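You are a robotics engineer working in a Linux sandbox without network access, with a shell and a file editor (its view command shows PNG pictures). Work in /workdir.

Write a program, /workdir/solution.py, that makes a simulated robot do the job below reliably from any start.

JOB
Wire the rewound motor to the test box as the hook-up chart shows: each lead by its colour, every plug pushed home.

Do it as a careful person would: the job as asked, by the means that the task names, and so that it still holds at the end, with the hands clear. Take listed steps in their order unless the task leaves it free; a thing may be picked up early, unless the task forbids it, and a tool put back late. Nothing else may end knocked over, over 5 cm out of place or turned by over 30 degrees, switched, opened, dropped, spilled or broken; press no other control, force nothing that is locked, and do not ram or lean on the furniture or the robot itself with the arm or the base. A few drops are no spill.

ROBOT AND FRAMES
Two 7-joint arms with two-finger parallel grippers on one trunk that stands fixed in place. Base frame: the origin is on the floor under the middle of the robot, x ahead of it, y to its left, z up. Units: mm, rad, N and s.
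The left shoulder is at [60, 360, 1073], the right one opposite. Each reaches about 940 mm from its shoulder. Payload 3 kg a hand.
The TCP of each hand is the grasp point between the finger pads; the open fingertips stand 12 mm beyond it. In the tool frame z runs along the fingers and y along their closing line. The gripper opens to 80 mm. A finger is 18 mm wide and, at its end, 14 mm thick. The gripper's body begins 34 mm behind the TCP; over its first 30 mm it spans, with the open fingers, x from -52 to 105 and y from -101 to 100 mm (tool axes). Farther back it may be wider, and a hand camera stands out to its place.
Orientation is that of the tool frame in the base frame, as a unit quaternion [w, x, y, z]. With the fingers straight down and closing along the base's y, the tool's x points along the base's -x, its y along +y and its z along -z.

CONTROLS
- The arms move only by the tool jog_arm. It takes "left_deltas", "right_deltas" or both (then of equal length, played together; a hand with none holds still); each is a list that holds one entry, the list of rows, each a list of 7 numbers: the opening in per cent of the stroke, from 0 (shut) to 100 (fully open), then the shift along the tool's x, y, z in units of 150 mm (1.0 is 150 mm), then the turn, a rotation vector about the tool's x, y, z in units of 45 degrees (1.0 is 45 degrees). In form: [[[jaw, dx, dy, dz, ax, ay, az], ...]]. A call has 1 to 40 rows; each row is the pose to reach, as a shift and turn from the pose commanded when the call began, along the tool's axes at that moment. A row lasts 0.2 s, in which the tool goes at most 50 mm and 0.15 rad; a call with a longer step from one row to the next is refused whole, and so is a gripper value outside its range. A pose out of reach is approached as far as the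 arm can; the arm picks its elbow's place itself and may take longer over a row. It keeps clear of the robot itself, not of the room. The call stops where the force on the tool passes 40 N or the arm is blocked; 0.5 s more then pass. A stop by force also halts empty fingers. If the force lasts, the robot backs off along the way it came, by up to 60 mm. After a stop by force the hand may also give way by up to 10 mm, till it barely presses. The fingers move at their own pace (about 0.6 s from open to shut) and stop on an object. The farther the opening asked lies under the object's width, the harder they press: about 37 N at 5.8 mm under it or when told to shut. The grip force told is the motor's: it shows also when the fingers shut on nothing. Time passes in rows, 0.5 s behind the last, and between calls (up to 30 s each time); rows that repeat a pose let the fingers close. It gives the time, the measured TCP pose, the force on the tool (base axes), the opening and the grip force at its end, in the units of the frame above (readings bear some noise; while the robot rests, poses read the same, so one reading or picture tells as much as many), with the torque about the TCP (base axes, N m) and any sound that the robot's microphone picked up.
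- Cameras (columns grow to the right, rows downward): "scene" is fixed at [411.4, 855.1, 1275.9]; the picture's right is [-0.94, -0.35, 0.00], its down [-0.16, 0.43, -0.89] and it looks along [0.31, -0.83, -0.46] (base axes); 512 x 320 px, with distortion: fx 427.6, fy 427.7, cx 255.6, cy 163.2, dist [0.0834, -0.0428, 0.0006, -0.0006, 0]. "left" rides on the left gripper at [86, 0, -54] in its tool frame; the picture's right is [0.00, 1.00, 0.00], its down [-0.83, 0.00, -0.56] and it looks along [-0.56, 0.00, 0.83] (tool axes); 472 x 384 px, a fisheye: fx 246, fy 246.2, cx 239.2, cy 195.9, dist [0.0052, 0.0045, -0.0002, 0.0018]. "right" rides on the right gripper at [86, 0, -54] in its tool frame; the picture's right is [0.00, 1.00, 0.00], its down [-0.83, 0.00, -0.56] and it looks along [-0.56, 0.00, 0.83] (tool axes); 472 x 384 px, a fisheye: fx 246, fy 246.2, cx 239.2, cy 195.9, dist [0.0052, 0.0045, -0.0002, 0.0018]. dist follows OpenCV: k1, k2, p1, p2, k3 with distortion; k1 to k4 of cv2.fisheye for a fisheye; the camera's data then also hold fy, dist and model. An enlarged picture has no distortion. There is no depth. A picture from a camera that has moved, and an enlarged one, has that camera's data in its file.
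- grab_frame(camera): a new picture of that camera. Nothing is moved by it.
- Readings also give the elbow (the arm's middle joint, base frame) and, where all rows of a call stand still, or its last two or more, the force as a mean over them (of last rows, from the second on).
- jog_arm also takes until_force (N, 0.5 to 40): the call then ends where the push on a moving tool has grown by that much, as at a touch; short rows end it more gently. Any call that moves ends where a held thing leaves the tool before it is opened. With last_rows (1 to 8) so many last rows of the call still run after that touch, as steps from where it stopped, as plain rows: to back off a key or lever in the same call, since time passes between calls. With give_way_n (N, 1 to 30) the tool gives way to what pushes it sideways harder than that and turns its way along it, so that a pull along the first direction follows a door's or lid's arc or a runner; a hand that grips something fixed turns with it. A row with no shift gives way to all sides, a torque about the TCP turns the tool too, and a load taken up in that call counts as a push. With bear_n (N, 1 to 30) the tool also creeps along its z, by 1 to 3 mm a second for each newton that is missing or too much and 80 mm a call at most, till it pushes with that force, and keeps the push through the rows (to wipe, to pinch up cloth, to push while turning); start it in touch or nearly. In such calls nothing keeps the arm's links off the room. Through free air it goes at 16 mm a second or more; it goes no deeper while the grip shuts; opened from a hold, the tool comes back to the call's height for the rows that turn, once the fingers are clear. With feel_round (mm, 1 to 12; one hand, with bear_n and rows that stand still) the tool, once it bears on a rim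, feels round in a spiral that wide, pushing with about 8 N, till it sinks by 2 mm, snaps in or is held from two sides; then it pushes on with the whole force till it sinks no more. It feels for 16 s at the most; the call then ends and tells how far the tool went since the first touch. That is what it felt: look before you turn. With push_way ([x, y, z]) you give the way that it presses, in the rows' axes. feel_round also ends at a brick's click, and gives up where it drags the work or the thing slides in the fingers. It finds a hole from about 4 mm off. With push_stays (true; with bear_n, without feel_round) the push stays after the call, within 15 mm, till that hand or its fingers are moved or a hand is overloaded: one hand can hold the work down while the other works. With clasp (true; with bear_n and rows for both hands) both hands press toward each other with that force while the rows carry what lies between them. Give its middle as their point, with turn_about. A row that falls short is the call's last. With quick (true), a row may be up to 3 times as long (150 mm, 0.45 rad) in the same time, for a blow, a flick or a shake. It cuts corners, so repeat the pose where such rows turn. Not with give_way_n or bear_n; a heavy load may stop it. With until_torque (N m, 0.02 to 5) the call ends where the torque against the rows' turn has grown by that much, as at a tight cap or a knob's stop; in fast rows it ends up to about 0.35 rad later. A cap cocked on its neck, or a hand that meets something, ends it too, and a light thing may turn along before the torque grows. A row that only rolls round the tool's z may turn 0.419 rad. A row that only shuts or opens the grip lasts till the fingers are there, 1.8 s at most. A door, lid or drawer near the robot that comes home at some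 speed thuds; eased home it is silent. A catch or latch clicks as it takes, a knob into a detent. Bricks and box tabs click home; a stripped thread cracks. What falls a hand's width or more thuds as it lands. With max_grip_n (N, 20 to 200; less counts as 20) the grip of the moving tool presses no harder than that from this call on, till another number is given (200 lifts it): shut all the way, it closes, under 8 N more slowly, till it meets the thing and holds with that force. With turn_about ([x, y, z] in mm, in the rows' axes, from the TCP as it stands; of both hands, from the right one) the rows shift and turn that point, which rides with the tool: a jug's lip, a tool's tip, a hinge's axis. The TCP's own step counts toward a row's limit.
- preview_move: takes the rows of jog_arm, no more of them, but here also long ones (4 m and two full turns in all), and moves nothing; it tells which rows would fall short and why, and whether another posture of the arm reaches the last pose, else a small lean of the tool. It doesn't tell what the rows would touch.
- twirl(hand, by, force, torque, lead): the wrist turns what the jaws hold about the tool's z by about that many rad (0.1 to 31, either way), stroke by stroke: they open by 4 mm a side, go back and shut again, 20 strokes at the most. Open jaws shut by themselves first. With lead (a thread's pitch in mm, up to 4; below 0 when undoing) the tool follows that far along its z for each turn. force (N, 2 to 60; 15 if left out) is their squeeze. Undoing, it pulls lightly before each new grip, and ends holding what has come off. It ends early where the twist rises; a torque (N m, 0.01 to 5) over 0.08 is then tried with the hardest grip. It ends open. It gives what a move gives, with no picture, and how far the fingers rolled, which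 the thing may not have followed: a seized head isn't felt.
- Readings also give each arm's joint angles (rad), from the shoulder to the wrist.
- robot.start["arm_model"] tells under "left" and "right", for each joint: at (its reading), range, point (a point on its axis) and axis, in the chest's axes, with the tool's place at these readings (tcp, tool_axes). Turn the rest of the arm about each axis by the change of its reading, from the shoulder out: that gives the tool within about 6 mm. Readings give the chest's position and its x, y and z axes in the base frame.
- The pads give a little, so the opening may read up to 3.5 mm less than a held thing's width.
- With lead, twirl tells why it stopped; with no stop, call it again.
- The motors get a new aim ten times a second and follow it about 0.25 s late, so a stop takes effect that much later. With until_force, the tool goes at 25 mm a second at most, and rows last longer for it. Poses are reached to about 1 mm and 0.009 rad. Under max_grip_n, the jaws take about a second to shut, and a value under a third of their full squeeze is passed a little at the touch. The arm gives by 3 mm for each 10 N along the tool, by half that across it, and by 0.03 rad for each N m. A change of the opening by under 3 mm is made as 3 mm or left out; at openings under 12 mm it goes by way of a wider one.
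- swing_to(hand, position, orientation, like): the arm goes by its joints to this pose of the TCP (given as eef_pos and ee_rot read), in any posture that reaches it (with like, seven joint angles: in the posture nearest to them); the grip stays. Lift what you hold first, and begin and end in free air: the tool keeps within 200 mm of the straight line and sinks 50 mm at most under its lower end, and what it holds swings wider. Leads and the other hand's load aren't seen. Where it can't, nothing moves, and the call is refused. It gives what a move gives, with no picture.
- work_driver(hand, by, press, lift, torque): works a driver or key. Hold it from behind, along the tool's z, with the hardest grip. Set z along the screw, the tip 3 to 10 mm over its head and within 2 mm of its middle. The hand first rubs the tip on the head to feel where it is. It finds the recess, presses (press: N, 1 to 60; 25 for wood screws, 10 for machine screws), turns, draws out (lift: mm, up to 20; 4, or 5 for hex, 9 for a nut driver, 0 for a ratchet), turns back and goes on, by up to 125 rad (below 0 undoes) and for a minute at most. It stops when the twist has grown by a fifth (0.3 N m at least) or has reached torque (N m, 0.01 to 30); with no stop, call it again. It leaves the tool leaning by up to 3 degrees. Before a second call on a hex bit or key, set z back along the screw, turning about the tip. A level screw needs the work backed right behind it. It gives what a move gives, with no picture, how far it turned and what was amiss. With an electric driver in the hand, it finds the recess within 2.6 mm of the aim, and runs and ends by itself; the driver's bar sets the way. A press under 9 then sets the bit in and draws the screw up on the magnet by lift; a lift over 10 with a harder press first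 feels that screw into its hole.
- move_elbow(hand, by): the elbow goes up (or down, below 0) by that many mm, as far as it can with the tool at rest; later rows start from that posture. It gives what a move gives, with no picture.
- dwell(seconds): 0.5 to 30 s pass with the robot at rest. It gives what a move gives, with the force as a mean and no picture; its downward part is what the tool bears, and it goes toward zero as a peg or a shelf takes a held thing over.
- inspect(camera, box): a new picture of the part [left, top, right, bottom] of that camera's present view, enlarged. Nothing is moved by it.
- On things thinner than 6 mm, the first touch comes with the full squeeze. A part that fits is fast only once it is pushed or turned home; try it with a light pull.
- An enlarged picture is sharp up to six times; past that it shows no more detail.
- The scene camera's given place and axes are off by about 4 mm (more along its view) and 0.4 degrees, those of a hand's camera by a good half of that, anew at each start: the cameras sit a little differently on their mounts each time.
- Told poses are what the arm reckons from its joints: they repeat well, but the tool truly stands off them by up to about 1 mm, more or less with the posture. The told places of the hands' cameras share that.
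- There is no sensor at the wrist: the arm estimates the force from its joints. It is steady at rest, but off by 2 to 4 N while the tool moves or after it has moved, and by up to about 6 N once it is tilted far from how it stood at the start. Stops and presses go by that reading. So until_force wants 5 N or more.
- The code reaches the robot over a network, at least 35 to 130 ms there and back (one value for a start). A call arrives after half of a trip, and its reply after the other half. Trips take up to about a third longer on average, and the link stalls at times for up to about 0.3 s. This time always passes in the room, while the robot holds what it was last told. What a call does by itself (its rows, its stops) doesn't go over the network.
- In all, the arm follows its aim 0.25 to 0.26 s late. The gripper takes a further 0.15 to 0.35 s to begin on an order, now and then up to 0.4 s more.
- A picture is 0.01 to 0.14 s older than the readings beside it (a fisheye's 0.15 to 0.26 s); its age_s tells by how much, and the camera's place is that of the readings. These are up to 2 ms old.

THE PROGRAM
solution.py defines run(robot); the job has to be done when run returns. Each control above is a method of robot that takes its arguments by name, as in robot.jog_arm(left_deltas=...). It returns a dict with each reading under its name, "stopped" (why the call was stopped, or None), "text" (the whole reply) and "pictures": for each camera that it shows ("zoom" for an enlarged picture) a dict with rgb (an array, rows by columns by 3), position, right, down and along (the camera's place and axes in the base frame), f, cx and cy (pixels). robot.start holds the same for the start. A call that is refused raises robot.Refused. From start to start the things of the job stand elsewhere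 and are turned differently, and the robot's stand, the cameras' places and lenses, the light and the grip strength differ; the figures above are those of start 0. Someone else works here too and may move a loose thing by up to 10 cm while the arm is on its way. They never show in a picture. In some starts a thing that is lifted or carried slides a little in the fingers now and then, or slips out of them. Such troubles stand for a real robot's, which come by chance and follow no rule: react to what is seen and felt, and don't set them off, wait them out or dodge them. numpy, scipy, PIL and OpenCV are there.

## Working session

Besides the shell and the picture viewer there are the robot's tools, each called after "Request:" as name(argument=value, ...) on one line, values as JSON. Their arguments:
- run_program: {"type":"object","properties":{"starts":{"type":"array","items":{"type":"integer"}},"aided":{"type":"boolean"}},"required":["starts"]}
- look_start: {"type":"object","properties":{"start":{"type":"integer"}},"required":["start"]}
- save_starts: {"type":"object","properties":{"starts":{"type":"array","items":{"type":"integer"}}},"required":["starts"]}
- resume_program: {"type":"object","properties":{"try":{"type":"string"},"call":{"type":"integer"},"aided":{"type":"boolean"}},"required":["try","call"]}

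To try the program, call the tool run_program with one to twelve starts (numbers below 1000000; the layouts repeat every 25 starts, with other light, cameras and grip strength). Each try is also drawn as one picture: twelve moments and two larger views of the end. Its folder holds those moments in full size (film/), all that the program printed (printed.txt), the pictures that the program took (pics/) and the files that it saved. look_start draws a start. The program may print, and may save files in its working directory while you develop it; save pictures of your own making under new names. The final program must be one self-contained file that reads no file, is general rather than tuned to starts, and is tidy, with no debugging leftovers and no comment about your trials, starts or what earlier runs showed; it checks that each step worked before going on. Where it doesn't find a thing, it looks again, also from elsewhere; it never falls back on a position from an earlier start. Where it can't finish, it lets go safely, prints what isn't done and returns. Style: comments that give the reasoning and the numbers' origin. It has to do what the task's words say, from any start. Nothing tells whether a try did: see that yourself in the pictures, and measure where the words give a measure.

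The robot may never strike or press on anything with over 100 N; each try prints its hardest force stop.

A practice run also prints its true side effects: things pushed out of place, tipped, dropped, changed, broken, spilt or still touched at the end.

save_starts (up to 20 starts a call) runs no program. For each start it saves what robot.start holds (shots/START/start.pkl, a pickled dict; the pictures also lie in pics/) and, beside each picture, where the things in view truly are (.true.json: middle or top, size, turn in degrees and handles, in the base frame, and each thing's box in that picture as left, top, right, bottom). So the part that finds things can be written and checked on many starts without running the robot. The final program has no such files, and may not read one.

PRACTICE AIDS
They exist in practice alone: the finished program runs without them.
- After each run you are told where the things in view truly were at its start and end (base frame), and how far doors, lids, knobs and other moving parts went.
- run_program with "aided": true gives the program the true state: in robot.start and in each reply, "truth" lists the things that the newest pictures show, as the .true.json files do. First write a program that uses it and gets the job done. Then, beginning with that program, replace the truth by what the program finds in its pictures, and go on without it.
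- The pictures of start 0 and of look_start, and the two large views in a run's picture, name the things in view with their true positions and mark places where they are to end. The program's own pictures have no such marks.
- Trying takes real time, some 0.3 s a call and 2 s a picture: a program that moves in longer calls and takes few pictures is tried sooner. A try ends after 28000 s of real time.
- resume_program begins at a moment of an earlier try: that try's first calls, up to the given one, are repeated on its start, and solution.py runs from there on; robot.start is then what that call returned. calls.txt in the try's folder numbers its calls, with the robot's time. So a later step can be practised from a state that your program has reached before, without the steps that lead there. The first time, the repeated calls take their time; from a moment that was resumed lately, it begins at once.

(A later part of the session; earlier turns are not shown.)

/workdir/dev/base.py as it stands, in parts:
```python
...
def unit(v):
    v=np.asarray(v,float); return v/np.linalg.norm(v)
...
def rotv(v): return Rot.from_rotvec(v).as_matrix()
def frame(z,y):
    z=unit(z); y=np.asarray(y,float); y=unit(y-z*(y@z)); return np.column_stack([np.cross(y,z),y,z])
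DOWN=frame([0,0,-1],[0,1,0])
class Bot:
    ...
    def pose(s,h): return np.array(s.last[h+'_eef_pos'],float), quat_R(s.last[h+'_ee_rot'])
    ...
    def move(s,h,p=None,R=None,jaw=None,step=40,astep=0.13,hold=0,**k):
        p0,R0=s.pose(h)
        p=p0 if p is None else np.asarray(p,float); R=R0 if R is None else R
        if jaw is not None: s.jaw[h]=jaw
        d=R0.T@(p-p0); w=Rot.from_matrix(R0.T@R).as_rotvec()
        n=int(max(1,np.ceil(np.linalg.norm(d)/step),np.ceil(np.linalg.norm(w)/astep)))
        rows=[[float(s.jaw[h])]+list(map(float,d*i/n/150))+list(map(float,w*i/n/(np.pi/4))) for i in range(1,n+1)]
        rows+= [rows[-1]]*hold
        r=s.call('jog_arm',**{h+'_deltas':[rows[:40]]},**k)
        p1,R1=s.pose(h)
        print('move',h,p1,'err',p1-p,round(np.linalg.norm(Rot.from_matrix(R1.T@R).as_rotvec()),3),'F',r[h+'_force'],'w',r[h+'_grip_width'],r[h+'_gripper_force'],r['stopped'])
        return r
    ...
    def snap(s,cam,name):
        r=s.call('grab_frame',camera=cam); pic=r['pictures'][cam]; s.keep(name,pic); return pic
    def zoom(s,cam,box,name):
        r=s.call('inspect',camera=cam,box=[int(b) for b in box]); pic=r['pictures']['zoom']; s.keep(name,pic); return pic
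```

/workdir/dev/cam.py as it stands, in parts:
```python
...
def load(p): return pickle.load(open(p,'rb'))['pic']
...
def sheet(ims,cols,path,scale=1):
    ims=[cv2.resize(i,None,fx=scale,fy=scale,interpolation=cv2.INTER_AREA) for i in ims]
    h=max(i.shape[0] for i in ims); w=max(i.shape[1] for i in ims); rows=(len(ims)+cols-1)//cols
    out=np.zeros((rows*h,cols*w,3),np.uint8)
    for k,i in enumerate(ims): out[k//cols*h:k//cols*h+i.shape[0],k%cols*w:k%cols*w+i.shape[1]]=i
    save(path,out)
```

View /workdir/dev/m1.png

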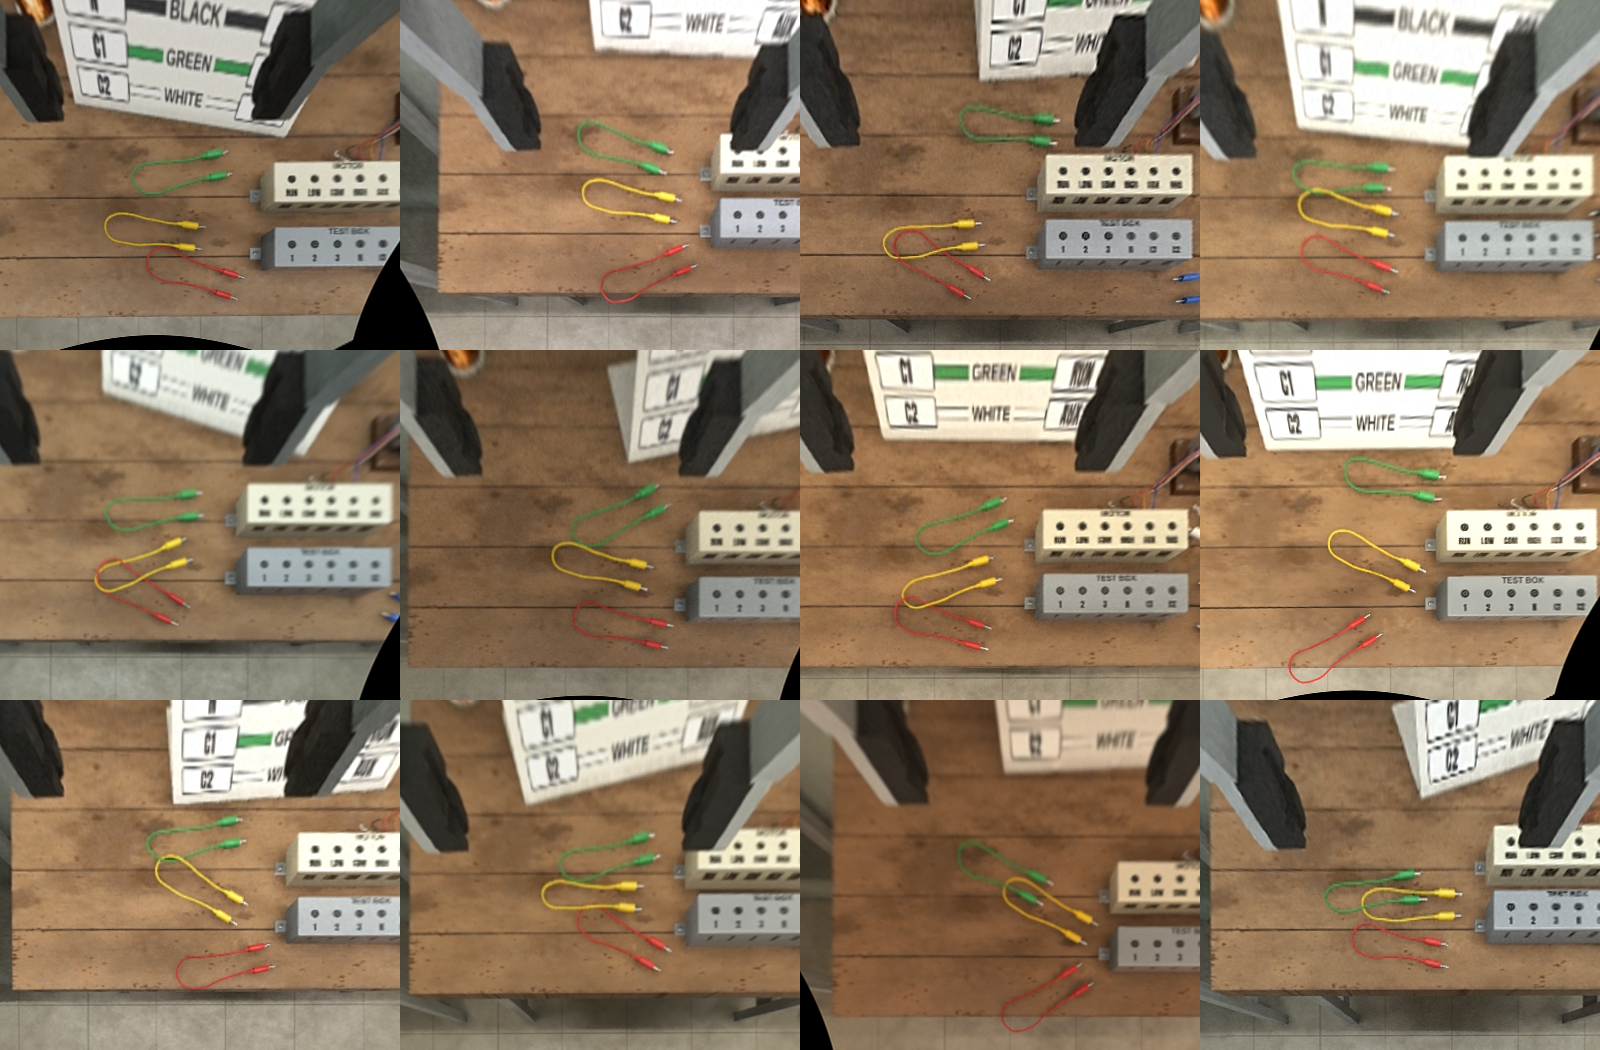

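```bash
cd /workdir; cat dev/base.py > solution.py; cat >> solution.py <<'E'
Z=np.array([0,0,1.])
def grasp_R(pd,t):
    z=-Z*np.cos(t)+pd*np.sin(t); x=pd*np.cos(t)+Z*np.sin(t)
    return np.column_stack([x,np.cross(z,x),z])
def ins_R(lean,t):
    # lean: horizontal direction the hand leans to
    z=-Z*np.cos(t)-lean*np.sin(t); x=lean*np.cos(t)-Z*np.sin(t)
    return np.column_stack([x,np.cross(z,x),z])
def run(robot):
    b=Bot(robot)
    pd=unit([-0.04,1,0]); t=np.radians(46)
    R=grasp_R(pd,t)
    c=np.array([617.5,-300,726]); tip=c+28*pd
    g=tip-40*pd; g[2]=733
    b.move('right',g+[0,0,150],R,jaw=30)
    b.move('right',g+[0,0,14],R)
    b.move('right',g+[0,0,10],R)
    b.move('right',g,R,step=3,until_force=6)
    b.move('right',b.pose('right')[0]+[0,0,0.5],R)
    b.move('right',jaw=0,hold=5)
    p,Rr=b.pose('right'); tipT=Rr.T@(tip-p); axT=Rr.T@pd; print('tip in tool',tipT,axT)
    b.move('right',g+[0,0,100],R)
    b.zoom('right',[160,160,320,360],'g1')
    Ri=ins_R(unit([-1,0,0]),np.radians(44))
    S=np.array([760.5,-152.2,760])
    b.move('right',S+[0,-40,70]-Ri@tipT,Ri)
    b.move('right',S+[0,0,6]-Ri@tipT,Ri)
    b.move('right',S+[0,0,4]-Ri@tipT,Ri)
    b.zoom('right',[160,160,320,360],'g2')
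    b.move('left',[700,20,860],frame([0.1,-1,-0.2],[-1,-0.1,0]),jaw=100)
    b.snap('left','g3')
    b.zoom('left',[140,130,300,290],'g3z')
    for d in range(2,-13,-2):
        r=b.move('right',S+[0,0,d]-Ri@tipT,Ri,hold=2)
        p,Rr=b.pose('right'); print('   tip',p+Rr@tipT-S,r['right_wrist_torque'],[l for l in r['text'].split('\n') if 'sound' in l or 'mean' in l])
        if r['right_force'][2]>20: break
    b.zoom('left',[140,130,300,290],'g4z')
    b.zoom('right',[160,160,320,360],'g5')
E
```

```text
(no output)
```

Request:
run_program(starts=[0])

```text
start 0: the program ran to its end; ended at 28 s after 22 calls; force stops 0; side effects: test blue lead b is still touched; picture: runs/005_start0/film.png
truly, at the start (base frame, mm): red test lead middle [614.0, 246.0, 722.0]; red plug middle [560.0, 155.0, 726.0], turned -13.0 degrees; red plug middle [602.0, 141.0, 726.0], turned 148.0 degrees; blue test lead middle [604.0, -404.0, 723.0]; blue plug middle [575.0, -303.0, 726.0], turned 173.0 degrees; blue plug middle [619.0, -300.0, 726.0], turned 116.0 degrees; yellow test lead middle [691.0, 324.0, 722.0]; yellow plug middle [655.0, 225.0, 726.0], turned -5.0 degrees; yellow plug middle [698.0, 219.0, 726.0], turned 164.0 degrees; black test lead middle [679.0, -416.0, 723.0]; black plug middle [665.0, -311.0, 726.0], turned 165.0 degrees; black plug middle [709.0, -315.0, 726.0], turned 5.0 degrees; green test lead middle [799.0, 270.0, 722.0]; green plug middle [795.0, 165.0, 726.0], turned 15.0 degrees; green plug middle [838.0, 172.0, 726.0], turned -176.0 degrees; white test lead middle [757.0, -358.0, 723.0]
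truly, at the end (base frame, mm): red test lead middle [614.0, 246.0, 722.0]; red plug middle [560.0, 155.0, 726.0], turned -13.0 degrees; red plug middle [602.0, 141.0, 726.0], turned 148.0 degrees; blue test lead middle [787.0, -220.0, 777.0]; blue plug middle [670.0, -271.0, 726.0], turned 105.0 degrees; blue plug middle [760.0, -152.0, 788.0], turned 5.0 degrees; yellow test lead middle [691.0, 324.0, 722.0]; yellow plug middle [655.0, 225.0, 726.0], turned -5.0 degrees; yellow plug middle [698.0, 219.0, 726.0], turned 164.0 degrees; black test lead middle [679.0, -416.0, 723.0]; black plug middle [665.0, -311.0, 726.0], turned 165.0 degrees; black plug middle [709.0, -315.0, 726.0], turned 5.0 degrees; green test lead middle [799.0, 270.0, 722.0]; green plug middle [795.0, 165.0, 726.0], turned 15.0 degrees; green plug middle [838.0, 172.0, 726.0], turned -176.0 degrees; white test lead middle [757.0, -358.0, 723.0]
move right [ 618.3 -312.7  882.2] err [ 0.32 -0.71 -0.8 ] 0.006 F [1.1, -1.0, -1.1] w 23.8 0.1 None
move right [ 617.9 -312.2  747.1] err [-0.08 -0.21  0.1 ] 0.007 F [1.9, -0.9, -1.5] w 23.8 0.0 None
move right [ 617.7 -311.9  743. ] err [-0.28  0.09  0.  ] 0.003 F [0.9, -0.5, -1.2] w 23.8 0.1 None
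move right [ 619.2 -312.4  735.9] err [ 1.22 -0.41  2.9 ] 0.005 F [1.6, -0.3, 0.0] w 23.8 0.2 stopped in row 4 (right hand): the force on the tool changed by as much as was asked; the commanded pose now lies on the row's line, as far along as the tool got
move right [ 618.5 -311.2  735.9] err [-0.7  1.2 -0.5] 0.007 F [1.6, 0.0, -0.7] w 23.8 0.1 None
move right [ 618.7 -311.2  736.1] err [0.2 0.  0.2] 0.003 F [1.6, 0.0, -0.6] w 11.1 36.5 None
tip in tool [20.23 -0.74 35.11] [0.7  0.   0.71]
move right [ 617.  -312.8  832.5] err [-0.98 -0.81 -0.5 ] 0.002 F [2.9, -0.3, -1.2] w 11.1 36.8 None
move right [ 751.  -192.4  870.7] err [ 0.34 -0.94  1.39] 0.004 F [-0.7, 0.4, -0.6] w 11.3 37.1 None
move right [ 750.6 -151.7  804.8] err [-0.06 -0.24 -0.51] 0.007 F [1.1, 0.8, -0.5] w 11.3 37.1 None
move right [ 750.9 -151.   803.2] err [ 0.24  0.46 -0.11] 0.006 F [-0.4, 0.7, -0.9] w 11.3 36.8 None
move left [700.7  20.6 860.2] err [0.7 0.6 0.2] 0.003 F [0.9, -0.2, 5.1] w 79.9 0.0 None
move right [ 751.  -151.9  801.4] err [ 0.34 -0.44  0.09] 0.008 F [1.2, 0.0, -0.7] w 11.3 37.3 None
   tip [ 0.37 -0.12  2.1 ] [0.12, -0.04, -0.08] ['left_mean force: [1.03, -0.53, 4.81]', 'right_mean force: [1.03, -0.02, -0.69]']
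move right [ 751.3 -151.7  801.4] err [ 0.64 -0.24  2.09] 0.005 F [-0.3, -1.8, 2.8] w 11.3 36.9 None
   tip [ 0.67 -0.41  2.11] [0.04, -0.06, -0.13] ['left_mean force: [0.99, -0.59, 4.86]', 'right_mean force: [-0.2, -1.6, 2.85]']
move right [ 751.1 -151.9  801.3] err [ 0.44 -0.44  3.99] 0.008 F [0.8, -1.8, 9.1] w 11.3 37.0 None
   tip [ 0.72 -0.28  2.06] [0.02, -0.12, 0.04] ['left_mean force: [0.98, -0.61, 4.87]', 'right_mean force: [0.04, -2.03, 9.29]']
move right [ 751.2 -151.4  801.2] err [0.54 0.06 5.89] 0.009 F [-0.1, -3.1, 19.0] w 11.3 37.4 None
   tip [ 0.89 -0.01  1.99] [0.12, -0.21, -0.11] ['left_mean force: [1.02, -0.58, 4.88]', 'right_mean force: [-0.4, -3.6, 18.89]']
move right [ 752.1 -151.3  800.9] err [1.44 0.16 7.59] 0.017 F [1.2, -2.3, 30.2] w 11.3 37.3 None
   tip [2.07 0.32 1.76] [-0.06, -0.38, -0.07] ['left_mean force: [1.03, -0.58, 4.89]', 'right_mean force: [0.78, -2.24, 30.2]']
```

```bash
cd /workdir/dev; cat > show.py <<'E'
import sys
from cam import *
d=sys.argv[1]; cols=int(sys.argv[2]); sc=float(sys.argv[3])
import glob
d=glob.glob(f'/workdir/runs/{d}*')[0]
sheet([load(f'{d}/{n}.pkl')['rgb'] for n in sys.argv[4:]],cols,'/workdir/dev/m1.png',sc)
E
python3 show.py 005 3 0.9 g1 g2 g3 g3z g4z g5
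```

```text
(no output)
```

View /workdir/dev/m1.png

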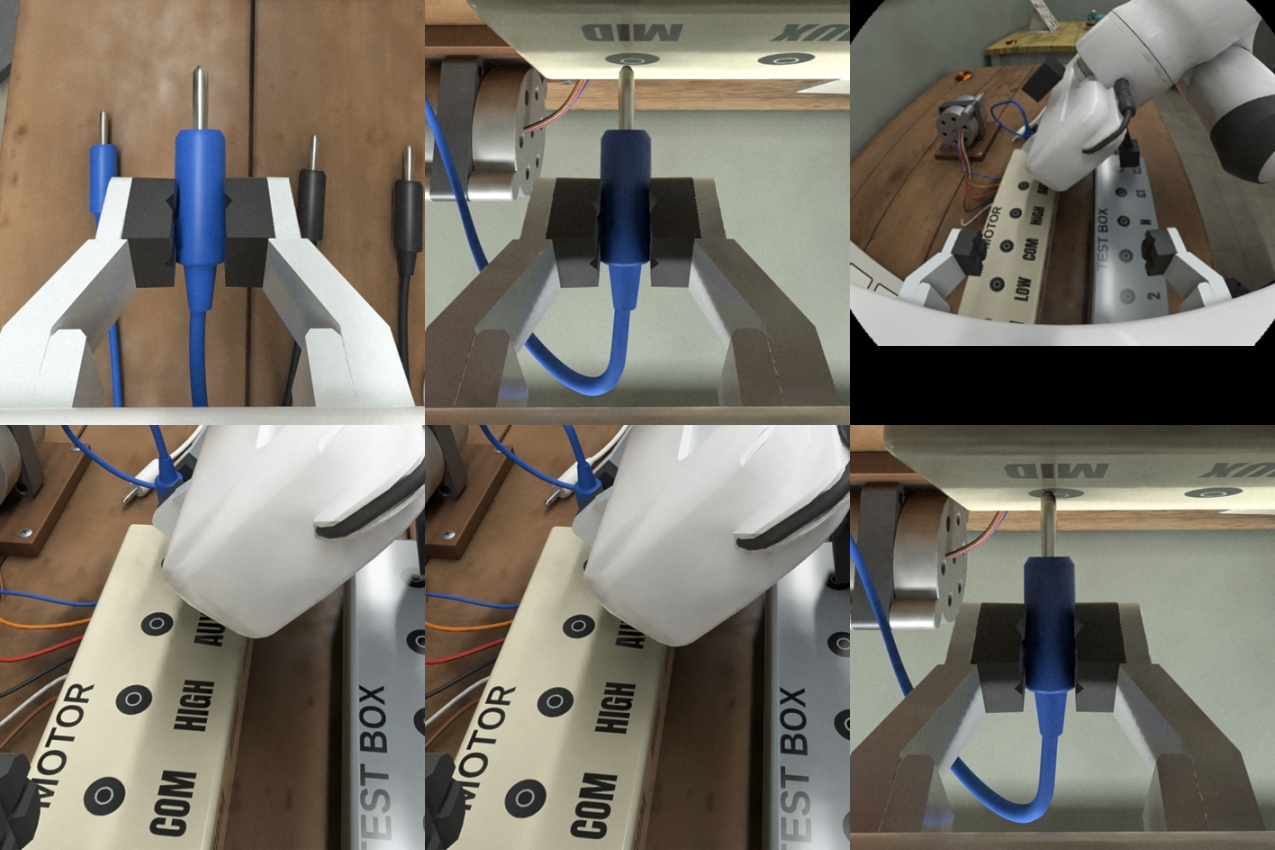

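```bash
cd /workdir; cat runs/005_start0/calls.txt | tr '\n' ';'; cat >> dev/base.py <<'E'
Z=np.array([0,0,1.])
def grasp_R(pd,t):
    z=-Z*np.cos(t)+pd*np.sin(t); x=pd*np.cos(t)+Z*np.sin(t)
    return np.column_stack([x,np.cross(z,x),z])
def ins_R(lean,t):
    z=-Z*np.cos(t)-lean*np.sin(t); x=lean*np.cos(t)-Z*np.sin(t)
    return np.column_stack([x,np.cross(z,x),z])
def extra(r): return [l for l in r['text'].split('\n') if not l.startswith(('left_','right_','chest','time'))]
E
cat dev/base.py > solution.py; cat >> solution.py <<'E'
def run(robot):
    b=Bot(robot); b.jaw['right']=0
    tipT=np.array([20.23,-0.74,35.11])
    Ri=ins_R(unit([-1,0,0]),np.radians(44))
    S=np.array([760.5,-152.2,760])
    def tip():
        p,Rr=b.pose('right'); return p+Rr@tipT-S
    b.move('left',[900,-20,880],frame([-0.6,-1,-0.35],[-1,0.6,0]),jaw=100) if 0 else None
    p,Rr=b.pose('right')
    r=b.move('right',bear_n=10,feel_round=3,push_way=list(map(float,Rr.T@-Z)),hold=4)
    print(extra(r),tip(),r['time_s'])
    b.zoom('right',[160,160,320,360],'g1')
    b.zoom('left',[140,130,300,290],'g2')
    for i in range(4):
        p,Rr=b.pose('right')
        r=b.move('right',p-2*Z,hold=2)
        print(extra(r),tip(),r['right_wrist_torque'])
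        if r['right_force'][2]>22: break
    b.zoom('right',[160,160,320,360],'g3')
E
```

```text
1 3.3 s jog_arm;2 4.9 s jog_arm;3 5.6 s jog_arm;4 7.3 s jog_arm;5 8.1 s jog_arm;6 10.4 s jog_arm;7 11.6 s jog_arm;8 11.6 s inspect;9 16.2 s jog_arm;10 17.3 s jog_arm;11 18.2 s jog_arm;12 18.2 s inspect;13 22.0 s jog_arm;14 22.1 s grab_frame;15 22.1 s inspect;16 23.3 s jog_arm;17 24.5 s jog_arm;18 25.6 s jog_arm;19 26.8 s jog_arm;20 27.9 s jog_arm;21 28.0 s inspect;22 28.1 s inspect;
```

Request:
resume_program(try="runs/005_start0", call=15)

```text
start 0: the program ran to its end; ended at 44 s after 8 calls; force stops 0; side effects: test blue lead b is still touched; picture: runs/006_start0/film.png
truly, at the start (base frame, mm): red test lead middle [614.0, 246.0, 722.0]; red plug middle [560.0, 155.0, 726.0], turned -13.0 degrees; red plug middle [602.0, 141.0, 726.0], turned 148.0 degrees; blue test lead middle [604.0, -404.0, 723.0]; blue plug middle [575.0, -303.0, 726.0], turned 173.0 degrees; blue plug middle [619.0, -300.0, 726.0], turned 116.0 degrees; yellow test lead middle [691.0, 324.0, 722.0]; yellow plug middle [655.0, 225.0, 726.0], turned -5.0 degrees; yellow plug middle [698.0, 219.0, 726.0], turned 164.0 degrees; black test lead middle [679.0, -416.0, 723.0]; black plug middle [665.0, -311.0, 726.0], turned 165.0 degrees; black plug middle [709.0, -315.0, 726.0], turned 5.0 degrees; green test lead middle [799.0, 270.0, 722.0]; green plug middle [795.0, 165.0, 726.0], turned 15.0 degrees; green plug middle [838.0, 172.0, 726.0], turned -176.0 degrees; white test lead middle [757.0, -358.0, 723.0]
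truly, at the end (base frame, mm): red test lead middle [614.0, 246.0, 722.0]; red plug middle [560.0, 155.0, 726.0], turned -13.0 degrees; red plug middle [602.0, 141.0, 726.0], turned 148.0 degrees; blue test lead middle [793.0, -217.0, 770.0]; blue plug middle [670.0, -270.0, 727.0], turned 104.0 degrees; blue plug middle [759.0, -148.0, 786.0], turned 10.0 degrees; yellow test lead middle [691.0, 324.0, 722.0]; yellow plug middle [655.0, 225.0, 726.0], turned -5.0 degrees; yellow plug middle [698.0, 219.0, 726.0], turned 164.0 degrees; black test lead middle [679.0, -416.0, 723.0]; black plug middle [665.0, -311.0, 726.0], turned 165.0 degrees; black plug middle [709.0, -315.0, 726.0], turned 5.0 degrees; green test lead middle [799.0, 270.0, 722.0]; green plug middle [795.0, 165.0, 726.0], turned 15.0 degrees; green plug middle [838.0, 172.0, 726.0], turned -176.0 degrees; white test lead middle [757.0, -358.0, 723.0]
move right [ 752.  -147.7  798.8] err [ 1.2  3.8 -4.6] 0.012 F [-1.9, 0.4, 6.1] w 11.2 37.3 None
["right joints allow a turn about the tool's z of: [3.142, -5.934]", 'the right tool went since the first touch: [0.9, 3.4, -2.7]'] [ 1.11  3.69 -0.56] 39.3
move right [ 752.3 -147.8  798.6] err [ 0.3 -0.1  1.8] 0.018 F [-2.1, 0.6, 9.9] w 11.2 36.7 None
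["right joints allow a turn about the tool's z of: [3.142, -5.934]"] [ 1.57  3.82 -0.73] [0.11, 0.06, -0.2]
move right [ 752.9 -147.8  798.3] err [0.6 0.  1.7] 0.003 F [-1.0, 0.1, 10.8] w 11.2 37.3 None
["right joints allow a turn about the tool's z of: [3.142, -5.934]"] [ 2.27  3.83 -1.  ] [0.13, -0.03, -0.14]
move right [ 753.3 -147.8  798.2] err [0.4 0.  1.9] 0.002 F [-0.5, -0.1, 14.3] w 11.2 37.6 None
["right joints allow a turn about the tool's z of: [3.142, -5.934]"] [ 2.74  3.83 -1.08] [0.11, 0.05, -0.1]
move right [ 754.2 -148.   797.8] err [ 0.9 -0.2  1.6] 0.004 F [0.8, 0.5, 18.4] w 11.2 36.7 None
["right joints allow a turn about the tool's z of: [3.142, -5.934]"] [ 3.75  3.72 -1.46] [0.02, 0.07, -0.2]
```

```bash
cd /workdir/dev; python3 show.py 006 3 0.9 g1 g2 g3
```

```text
(no output)
```

View /workdir/dev/m1.png

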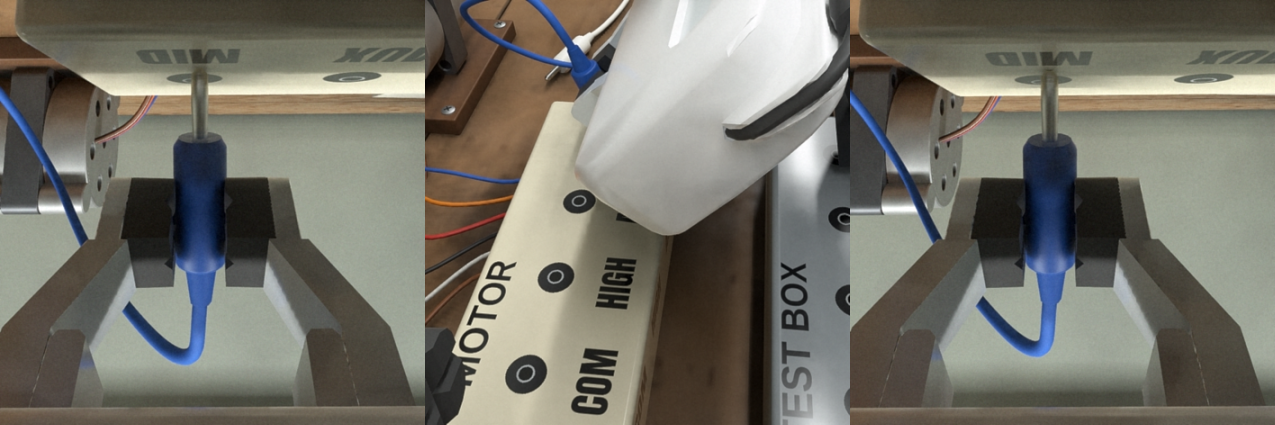

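```bash
cd /workdir; sed -i "s/^        print('move'/        if s.verbose: print('move'/; s/s.n=0/s.n=0; s.verbose=True/" dev/base.py; cat dev/base.py > solution.py; cat >> solution.py <<'E'
def run(robot):
    b=Bot(robot); b.jaw['right']=0; b.verbose=False
    tipT=np.array([20.23,-0.74,35.11])
    Ri=ins_R(unit([-1,0,0]),np.radians(44))
    S=np.array([760.5,-152.2,760])
    def tip():
        p,Rr=b.pose('right'); return p+Rr@tipT-S
    def go(t,**k):
        p,Rr=b.pose('right'); return b.move('right',p+t-tip(),Rr,**k)
    n=0
    for dx,dy in [(3,1.5),(2,1.5),(1,1.5),(0,1.5),(-1,1.5),(-2,1.5),(-3,1.5),(0,0),(0,0.7),(0,2.3),(0,3)]:
        go(np.array([dx,dy,4])); go(np.array([dx,dy,4])); t0=tip()
        r=go(np.array([dx,dy,0.]),step=2); t1=tip(); f1=r['right_force']
        r=go(np.array([dx,dy,t1[2]-2.]),step=2)
        print(dx,dy,t0,t1,f1,tip(),r['right_force'],extra(r)[1:])
        b.zoom('right',[200,170,280,250],f'g{n}'); n+=1
        go(tip()+[0,0,5])
E
```

```text
(no output)
```

Request:
resume_program(try="runs/005_start0", call=15)

```text
start 0: the program ran to its end; ended at 71 s after 66 calls; force stops 0; side effects: test blue lead b is still touched; picture: runs/007_start0/film.png
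truly, at the start (base frame, mm): red test lead middle [614.0, 246.0, 722.0]; red plug middle [560.0, 155.0, 726.0], turned -13.0 degrees; red plug middle [602.0, 141.0, 726.0], turned 148.0 degrees; blue test lead middle [604.0, -404.0, 723.0]; blue plug middle [575.0, -303.0, 726.0], turned 173.0 degrees; blue plug middle [619.0, -300.0, 726.0], turned 116.0 degrees; yellow test lead middle [691.0, 324.0, 722.0]; yellow plug middle [655.0, 225.0, 726.0], turned -5.0 degrees; yellow plug middle [698.0, 219.0, 726.0], turned 164.0 degrees; black test lead middle [679.0, -416.0, 723.0]; black plug middle [665.0, -311.0, 726.0], turned 165.0 degrees; black plug middle [709.0, -315.0, 726.0], turned 5.0 degrees; green test lead middle [799.0, 270.0, 722.0]; green plug middle [795.0, 165.0, 726.0], turned 15.0 degrees; green plug middle [838.0, 172.0, 726.0], turned -176.0 degrees; white test lead middle [757.0, -358.0, 723.0]
truly, at the end (base frame, mm): red test lead middle [614.0, 246.0, 722.0]; red plug middle [560.0, 155.0, 726.0], turned -13.0 degrees; red plug middle [602.0, 141.0, 726.0], turned 148.0 degrees; blue test lead middle [784.0, -217.0, 778.0]; blue plug middle [671.0, -271.0, 726.0], turned 106.0 degrees; blue plug middle [760.0, -148.0, 789.0], turned 6.0 degrees; yellow test lead middle [691.0, 324.0, 722.0]; yellow plug middle [655.0, 225.0, 726.0], turned -5.0 degrees; yellow plug middle [698.0, 219.0, 726.0], turned 164.0 degrees; black test lead middle [679.0, -416.0, 723.0]; black plug middle [709.0, -315.0, 726.0], turned 5.0 degrees; green test lead middle [799.0, 270.0, 722.0]; green plug middle [795.0, 165.0, 726.0], turned 15.0 degrees; green plug middle [838.0, 172.0, 726.0], turned -176.0 degrees; white test lead middle [757.0, -358.0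, 723.0]; white plug middle [769.0, -253.0, 726.0], turned 149.0 degrees
3 1.5 [2.99 2.11 4.16] [3.19 1.54 0.26] [0.8, 1.0, -1.0] [ 3.29  1.61 -1.04] [0.8, 0.3, -1.3] []
2 1.5 [2.39 2.11 4.16] [2.3  1.61 0.78] [1.4, 1.3, 1.7] [2.24 1.69 0.82] [2.6, 1.4, 4.6] []
1 1.5 [1.59 0.84 3.46] [1.09 1.34 1.58] [1.1, -0.1, 1.5] [2.04 1.64 0.85] [3.1, -0.4, 2.1] []
0 1.5 [-0.41  1.44  4.26] [1.1  2.01 1.68] [1.0, 1.1, 2.4] [1.12 2.   1.76] [3.7, 1.9, 6.3] []
-1 1.5 [-0.81  1.44  3.76] [-0.83  1.61  1.88] [0.3, 1.6, 2.3] [-0.81  1.62  1.88] [-1.0, 0.7, 5.2] []
-2 1.5 [-1.61  2.04  3.66] [-1.73  1.02  2.  ] [1.3, 1.0, 1.5] [-1.83  1.04  2.  ] [0.1, -1.0, 5.7] []
-3 1.5 [-2.81  2.14  3.86] [-3.34  1.52  1.88] [0.8, 1.3, 1.8] [-3.23  1.49  1.9 ] [-1.9, 1.1, 6.7] []
0 0 [-0.01  0.34  4.36] [0.87 0.41 1.7 ] [0.3, 1.1, 2.4] [0.84 0.49 1.62] [1.6, 0.9, 4.3] []
0 0.7 [0.09 1.44 4.36] [0.9  1.19 0.98] [1.4, 2.4, 1.3] [0.84 1.12 0.92] [2.6, 2.1, 5.4] []
0 2.3 [0.09 2.74 4.26] [0.37 2.01 1.3 ] [2.0, 1.7, 1.3] [0.94 1.92 0.65] [2.0, 0.1, 5.2] []
0 3 [-0.21  2.74  3.46] [0.26 2.74 0.48] [2.8, -0.9, 0.5] [ 0.49  1.96 -1.61] [2.3, -1.6, -0.3] []
```

```bash
cd /workdir/dev; python3 - <<'E'
from cam import *
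sheet([load(f'../runs/007_start0/g{n}.pkl')['rgb'][40:260,90:380] for n in range(11)],4,'m1.png',1)
E
```

```text
(no output)
```

View /workdir/dev/m1.png

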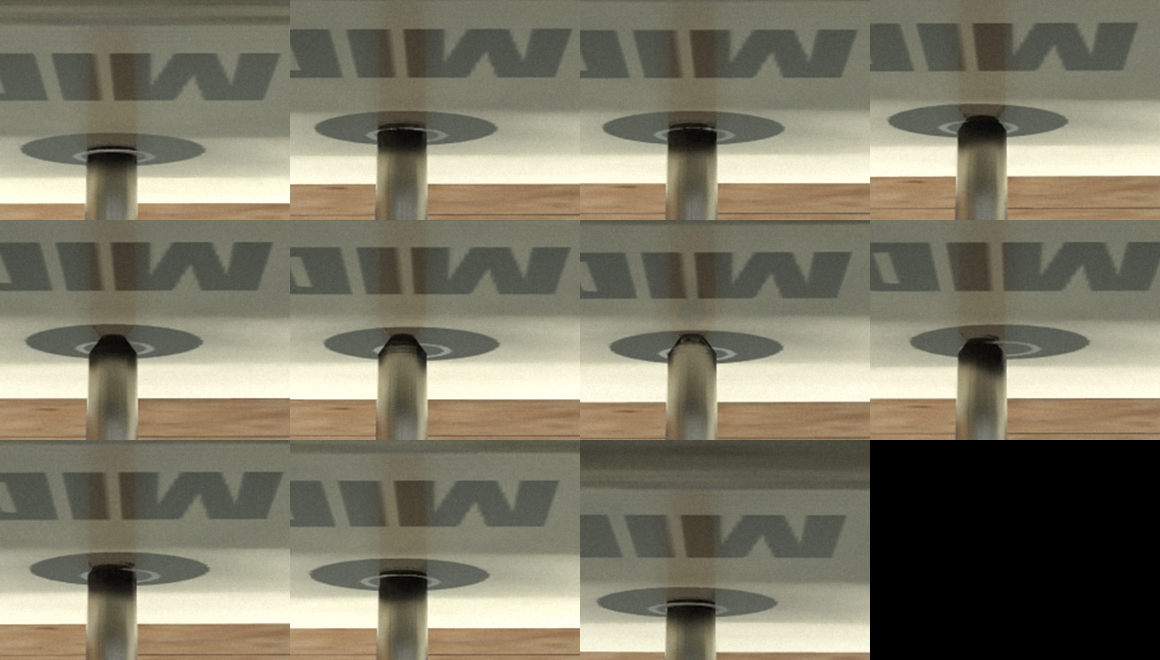

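```bash
cd /workdir; head -22 runs/007_start0/calls.txt | tail -8| tr '\n' ';'; cat dev/base.py > solution.py; cat >> solution.py <<'E'
def run(robot):
    b=Bot(robot); b.jaw['right']=0; b.verbose=False
    tipT=np.array([20.23,-0.74,35.11])
    S=np.array([760.5,-152.2,760])
    def tip():
        p,Rr=b.pose('right'); return p+Rr@tipT-S
    print(tip())
    for i in range(3):
        p,Rr=b.pose('right'); r=b.move('right',p-2*Z,hold=2); print(tip(),r['right_force'],extra(r)[1:])
    b.zoom('right',[160,160,320,360],'g0')
    T=tip()+S
    b.move('right',jaw=24,hold=4)
    b.zoom('right',[160,160,320,360],'g1')
    R2=ins_R(unit([-1,0,0]),np.radians(25))
    tipT=R2.T@(-Z*36)+np.array([0,0,3])
    b.move('right',T-R2@tipT,R2)
    b.move('right',T-R2@tipT,R2)
    r=b.move('right',jaw=0,hold=5); print(r['right_force'],r['right_grip_width'])
    b.zoom('right',[160,160,320,360],'g2')
    for i in range(14):
        p,Rr=b.pose('right'); r=b.move('right',p-1.5*Z,hold=2); print(tip(),r['right_force'],extra(r)[1:])
        if r['right_force'][2]>30: break
    b.zoom('right',[160,160,320,360],'g3')
    r=b.move('right',b.pose('right')[0]+6*Z,hold=2); print(tip(),r['right_force'],extra(r)[1:])
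    for i in range(3):
        p,Rr=b.pose('right'); r=b.move('right',p+1*Z,hold=2); print(tip(),r['right_force'],extra(r)[1:])
        if r['right_force'][2]<-3: break
    b.move('right',jaw=28,hold=4)
    p,Rr=b.pose('right')
    b.move('right',p-60*Rr[:,2])
    b.move('right',p+[-60,-60,150],DOWN,jaw=100)
    b.snap('right','g4')
    b.snap('left','g5')
E
```

```text
15 22.1 s inspect;16 22.9 s jog_arm;17 24.4 s jog_arm;18 25.6 s jog_arm;19 26.6 s jog_arm;20 26.6 s inspect;21 27.4 s jog_arm;22 28.1 s jog_arm;
```

Request:
resume_program(try="runs/007_start0", call=20)

```text
start 0: the program ran to its end; ended at 63 s after 34 calls; force stops 0; side effects: none; picture: runs/008_start0/film.png
truly, at the start (base frame, mm): red test lead middle [614.0, 246.0, 722.0]; red plug middle [560.0, 155.0, 726.0], turned -13.0 degrees; red plug middle [602.0, 141.0, 726.0], turned 148.0 degrees; blue test lead middle [604.0, -404.0, 723.0]; blue plug middle [575.0, -303.0, 726.0], turned 173.0 degrees; blue plug middle [619.0, -300.0, 726.0], turned 116.0 degrees; yellow test lead middle [691.0, 324.0, 722.0]; yellow plug middle [655.0, 225.0, 726.0], turned -5.0 degrees; yellow plug middle [698.0, 219.0, 726.0], turned 164.0 degrees; black test lead middle [679.0, -416.0, 723.0]; black plug middle [665.0, -311.0, 726.0], turned 165.0 degrees; black plug middle [709.0, -315.0, 726.0], turned 5.0 degrees; green test lead middle [799.0, 270.0, 722.0]; green plug middle [795.0, 165.0, 726.0], turned 15.0 degrees; green plug middle [838.0, 172.0, 726.0], turned -176.0 degrees; white test lead middle [757.0, -358.0, 723.0]
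truly, at the end (base frame, mm): red test lead middle [614.0, 246.0, 722.0]; red plug middle [560.0, 155.0, 726.0], turned -13.0 degrees; red plug middle [602.0, 141.0, 726.0], turned 148.0 degrees; blue test lead middle [788.0, -220.0, 771.0]; blue plug middle [670.0, -271.0, 726.0], turned 105.0 degrees; blue plug middle [762.0, -150.0, 772.0], turned 4.0 degrees; yellow test lead middle [691.0, 324.0, 722.0]; yellow plug middle [655.0, 225.0, 726.0], turned -5.0 degrees; yellow plug middle [698.0, 219.0, 726.0], turned 164.0 degrees; black test lead middle [679.0, -416.0, 723.0]; black plug middle [665.0, -311.0, 726.0], turned 165.0 degrees; black plug middle [709.0, -315.0, 726.0], turned 5.0 degrees; green test lead middle [799.0, 270.0, 722.0]; green plug middle [795.0, 165.0, 726.0], turned 15.0 degrees; green plug middle [838.0, 172.0, 726.0], turned -176.0 degrees; white test lead middle [757.0, -358.0, 723.0]
[ 3.19  1.62 -0.74]
[ 3.37  1.61 -2.52] [0.9, 0.2, 2.4] []
[ 3.4   1.71 -3.82] [0.8, 0.0, 3.4] []
[ 3.5   1.71 -6.02] [0.3, 0.2, 3.2] []
[0.8, 1.2, 0.1] 11.5
[ 3.72  2.05 -5.52] [-0.4, 0.5, 3.4] []
[ 3.72  1.85 -6.42] [0.2, 1.2, 5.2] []
[ 3.62  2.25 -7.02] [-0.7, 0.3, 7.3] []
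[ 3.72  2.35 -7.62] [-1.7, 0.0, 9.0] []
[ 3.79  2.35 -8.11] [-2.3, 0.1, 10.6] []
[ 3.79  2.35 -8.31] [-3.0, 0.0, 12.0] []
[ 3.89  2.35 -8.71] [-4.3, 1.4, 13.2] []
[ 3.87  2.51 -8.81] [-5.7, 1.1, 15.5] []
[ 3.87  2.71 -9.21] [-6.4, 0.6, 17.1] []
[ 3.94  2.51 -9.91] [-6.7, -0.2, 18.2] []
[  4.13   2.45 -11.6 ] [-6.6, -1.4, 18.8] ['heard: snap']
[  4.13   2.65 -12.9 ] [-7.5, -0.5, 18.7] []
[  4.13   2.65 -12.9 ] [-8.9, -1.3, 22.5] []
[  4.21   2.71 -12.9 ] [-9.8, -1.5, 24.4] []
[  4.13   2.72 -12.91] [-5.8, 0.1, 13.8] []
[  4.13   2.72 -12.91] [-4.7, 0.4, 12.4] []
[  4.13   2.72 -12.91] [-4.1, 0.7, 10.5] []
[  4.04   2.72 -12.91] [-3.6, 0.8, 8.9] []
```

```bash
cd /workdir/dev; python3 show.py 008 3 0.9 g0 g1 g2 g3 g4 g5
```

```text
(no output)
```

View /workdir/dev/m1.png

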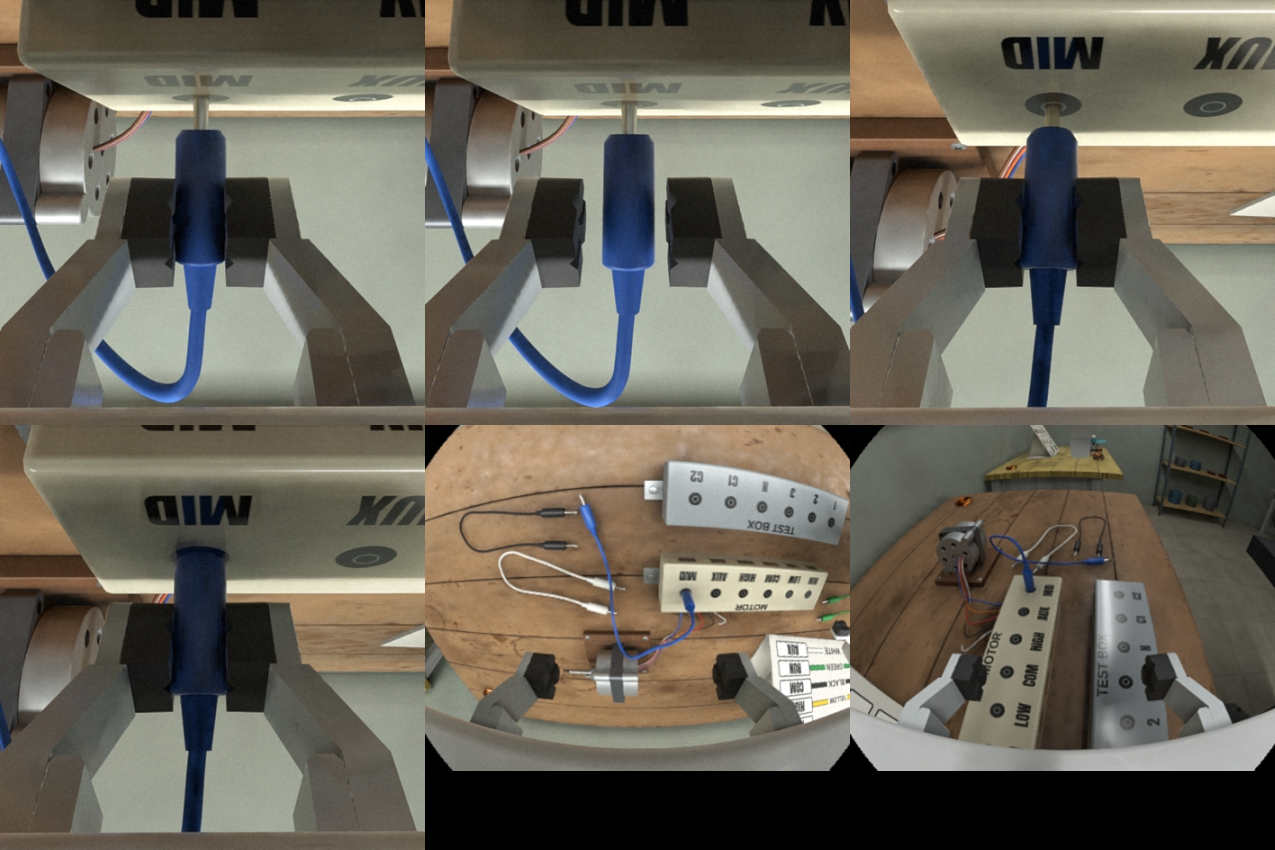

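```bash
cd /workdir/dev; cat > kin.py <<'E'
import numpy as np, pickle
from scipy.spatial.transform import Rotation as Rot
class Arm:
    def __init__(s,st,h):
        m=st['arm_model'][h]; c=np.array(st['chest position'])
        s.q0=np.array(m['at']); s.lim=np.array(m['range']); s.pt=np.array(m['point'])+c
        s.ax=np.array(m['axis']); s.ax/=np.linalg.norm(s.ax,axis=1)[:,None]
        s.tcp=np.array(m['tcp'])+c; s.R=np.array(m['tool_axes']).T
    def fk(s,q):
        q=np.atleast_2d(q); n=len(q); R=np.tile(np.eye(3),(n,1,1)); t=np.zeros((n,3)); P=[];A=[]
        for i in range(7):
            P.append(R@s.pt[i]+t); A.append(R@s.ax[i])
            Ri=Rot.from_rotvec(np.outer(q[:,i]-s.q0[i],s.ax[i])).as_matrix()
            t=t+np.einsum('nij,nj->ni',R,s.pt[i]-Ri@s.pt[i]); R=R@Ri
        return R@s.tcp+t,R@s.R,np.stack(P,1),np.stack(A,1)
    def ik(s,p,R,q,it=60,margin=0.05):
        q=np.array(np.atleast_2d(q),float)
        for _ in range(it):
            pp,RR,P,A=s.fk(q)
            e=np.concatenate([(p-pp)/300,Rot.from_matrix(R@RR.transpose(0,2,1)).as_rotvec()],1)
            J=np.concatenate([np.cross(A,pp[:,None]-P)/300,A],2).transpose(0,2,1)
            dq=(J.transpose(0,2,1)@np.linalg.solve(J@J.transpose(0,2,1)+2e-3*np.eye(6),e[...,None]))[...,0]
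            dq*=np.minimum(1,0.4/(np.abs(dq).max(1,keepdims=True)+1e-9))
            q=np.clip(q+dq,s.lim[:,0]+margin,s.lim[:,1]-margin)
        return q,np.linalg.norm(e,axis=1)
E
cat > t5.py <<'E'
from kin import *
exec(open('base.py').read())
st=pickle.load(open('../shots/0/start.pkl','rb'))
rng=np.random.default_rng(0)
def insB(lean,t):
    R=ins_R(lean,t); return R@np.diag([-1,-1,1.])
for h,sg in(('left',1),('right',-1)):
    a=Arm(st,h)
    for y in ((120,-30,-190) if h=='left' else (-230,-80,80)):
      for t,yaw in((90,0),(80,15)):
        R=insB(unit([-np.cos(np.radians(yaw)),sg*np.sin(np.radians(yaw)),0]),np.radians(t))
        q0=rng.uniform(a.lim[:,0],a.lim[:,1],(300,7))*0.8; q0[:,1]=abs(q0[:,1])
        q,e=a.ik(np.array([640,y,790.]),R,q0); q=q[(e<2e-3)&(q[:,1]>-0.3)&(abs(q[:,0])<2)]
        m=np.minimum(q-a.lim[:,0],a.lim[:,1]-q).min(1); P=a.fk(q)[2]
        print(h,y,t,yaw,len(q))
        for sel in (q[:,4]>0,q[:,4]<0):
            if sel.any():
                i=np.argmax(np.where(sel,m,-1)); print('    ',q[i],round(m[i],2),P[i,3].round(),P[i,4].round())
E
python3 t5.py
```

```text
left 120 90 0 136
     [-0.78  1.61  1.    2.18  2.73  1.51 -1.14] 0.11 [ 333.  530. 1015.] [433. 200. 827.]
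     [ 1.38  1.08 -0.76  2.08 -2.24  0.97  0.3 ] 0.63 [ 174.   69. 1168.] [433.  94. 874.]
left 120 80 15 38
     [-0.91  1.58  1.07  2.17  2.8   1.04 -1.21] 0.06 [ 311.  565. 1030.] [470. 251. 857.]
     [ 1.67  1.44 -1.05  2.1  -2.65  0.73  0.99] 0.21 [ 100.   36. 1074.] [432. 100. 874.]
left -30 90 0 82
     [ 1.15  0.99 -0.4   1.8  -2.12  1.08 -0.13] 0.74 [ 214.   94. 1183.] [433. -18. 877.]
left -30 80 15 37
     [ 1.48  1.15 -0.84  1.82 -2.42  0.64  0.36] 0.44 [ 149.   56. 1152.] [449. -11. 907.]
left -190 90 0 100
     [ 0.92  1.19  0.02  1.29 -2.12  1.21 -0.57] 0.54 [ 256.  102. 1115.] [ 433. -143.  864.]
left -190 80 15 74
     [ 1.05  1.09 -0.27  1.4  -2.22  0.76 -0.35] 0.64 [ 236.   96. 1150.] [ 465. -111.  907.]
right -230 90 0 109
     [-1.04  1.51  0.95  2.28  2.63  1.35 -1.06] 0.22 [ 280. -600. 1045.] [ 433. -307.  833.]
     [ 1.41  1.22 -0.88  2.21 -2.37  0.99  0.61] 0.5 [ 174.  -59. 1132.] [ 433. -179.  862.]
right -230 80 15 21
     [-1.16  1.5   1.04  2.23  2.69  0.85 -1.12] 0.18 [ 252. -624. 1054.] [ 470. -357.  864.]
     [ 1.57  1.48 -1.03  2.26 -2.74  0.98  1.12] 0.12 [ 131.  -41. 1061.] [ 429. -205.  864.]
right -80 90 0 152
     [-0.66  1.63  1.02  2.12  2.77  1.55 -1.15] 0.09 [ 350. -497. 1010.] [ 433. -160.  826.]
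     [ 1.34  1.05 -0.69  2.02 -2.19  0.98  0.19] 0.67 [ 180.  -74. 1177.] [433. -63. 876.]
right -80 80 15 31
     [-0.85  1.68  1.1   2.13  2.81  1.07 -1.29] 0.05 [ 321. -544. 1002.] [ 469. -213.  850.]
     [ 1.69  1.44 -1.06  2.02 -2.6   0.64  0.93] 0.26 [  94.  -35. 1073.] [434. -62. 877.]
right 80 90 0 83
     [ 1.02  1.   -0.21  1.68 -2.14  1.16 -0.29] 0.73 [ 238. -106. 1175.] [433.  55. 874.]
right 80 80 15 81
     [ 1.43  1.15 -0.78  1.7  -2.31  0.61  0.19] 0.55 [ 160.  -59. 1150.] [453.  47. 911.]
```

```bash
cd /workdir; cat dev/base.py > solution.py; cat >> solution.py <<'E'
def rows_to(p0,R0,p,R,n,jaw=15):
    d=R0.T@(p-p0); w=Rot.from_matrix(R0.T@R).as_rotvec()
    return [[float(jaw)]+list(map(float,d*i/n/150))+list(map(float,w*i/n/(np.pi/4))) for i in range(1,n+1)]
def run(robot):
    b=Bot(robot); b.verbose=False
    F=np.diag([-1,-1,1.])
    for h,sg,o in(('left',1,'right'),('right',-1,'left')):
        b.move(o,[400,-sg*500,1000],DOWN)
        b.move(h,[620,sg*200,900],DOWN@rotv([0,0,-1.6]))
        b.move(h,[620,sg*200,900],DOWN@F)
        print(h,b.last[h+'_joint angles'],b.last[h+" joints allow a turn about the tool's z of"])
        for y in ((120,-30,-190) if h=='left' else (-230,-80,80)):
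            for t,yaw in((90,0),(80,0),(80,15),(70,0)):
                R=ins_R(unit([-np.cos(np.radians(yaw)),sg*np.sin(np.radians(yaw)),0]),np.radians(t))@F
                r=robot.preview_move(**{h+'_deltas':[rows_to(*b.pose(h),np.array([640,y,800.]),R,16)]})
                print(h,y,t,yaw,r['text'][:230])
        for y in ((120,-190) if h=='left' else (-230,80)):
            R=ins_R(unit([-1,0,0]),np.radians(85))@F
            b.move(h,[560,y,900],R)
            b.move(h,[640,y,830],R)
            p,Rr=b.pose(h); print(p,Rr[:,2],b.last[h+'_joint angles'],b.last[h+'_elbow'],b.last['stopped'])
        b.move(h,[560,sg*300,1000],DOWN@F)
        b.move(h,[560,sg*300,1000],DOWN@rotv([0,0,-1.6]))
E
```

```text
(no output)
```

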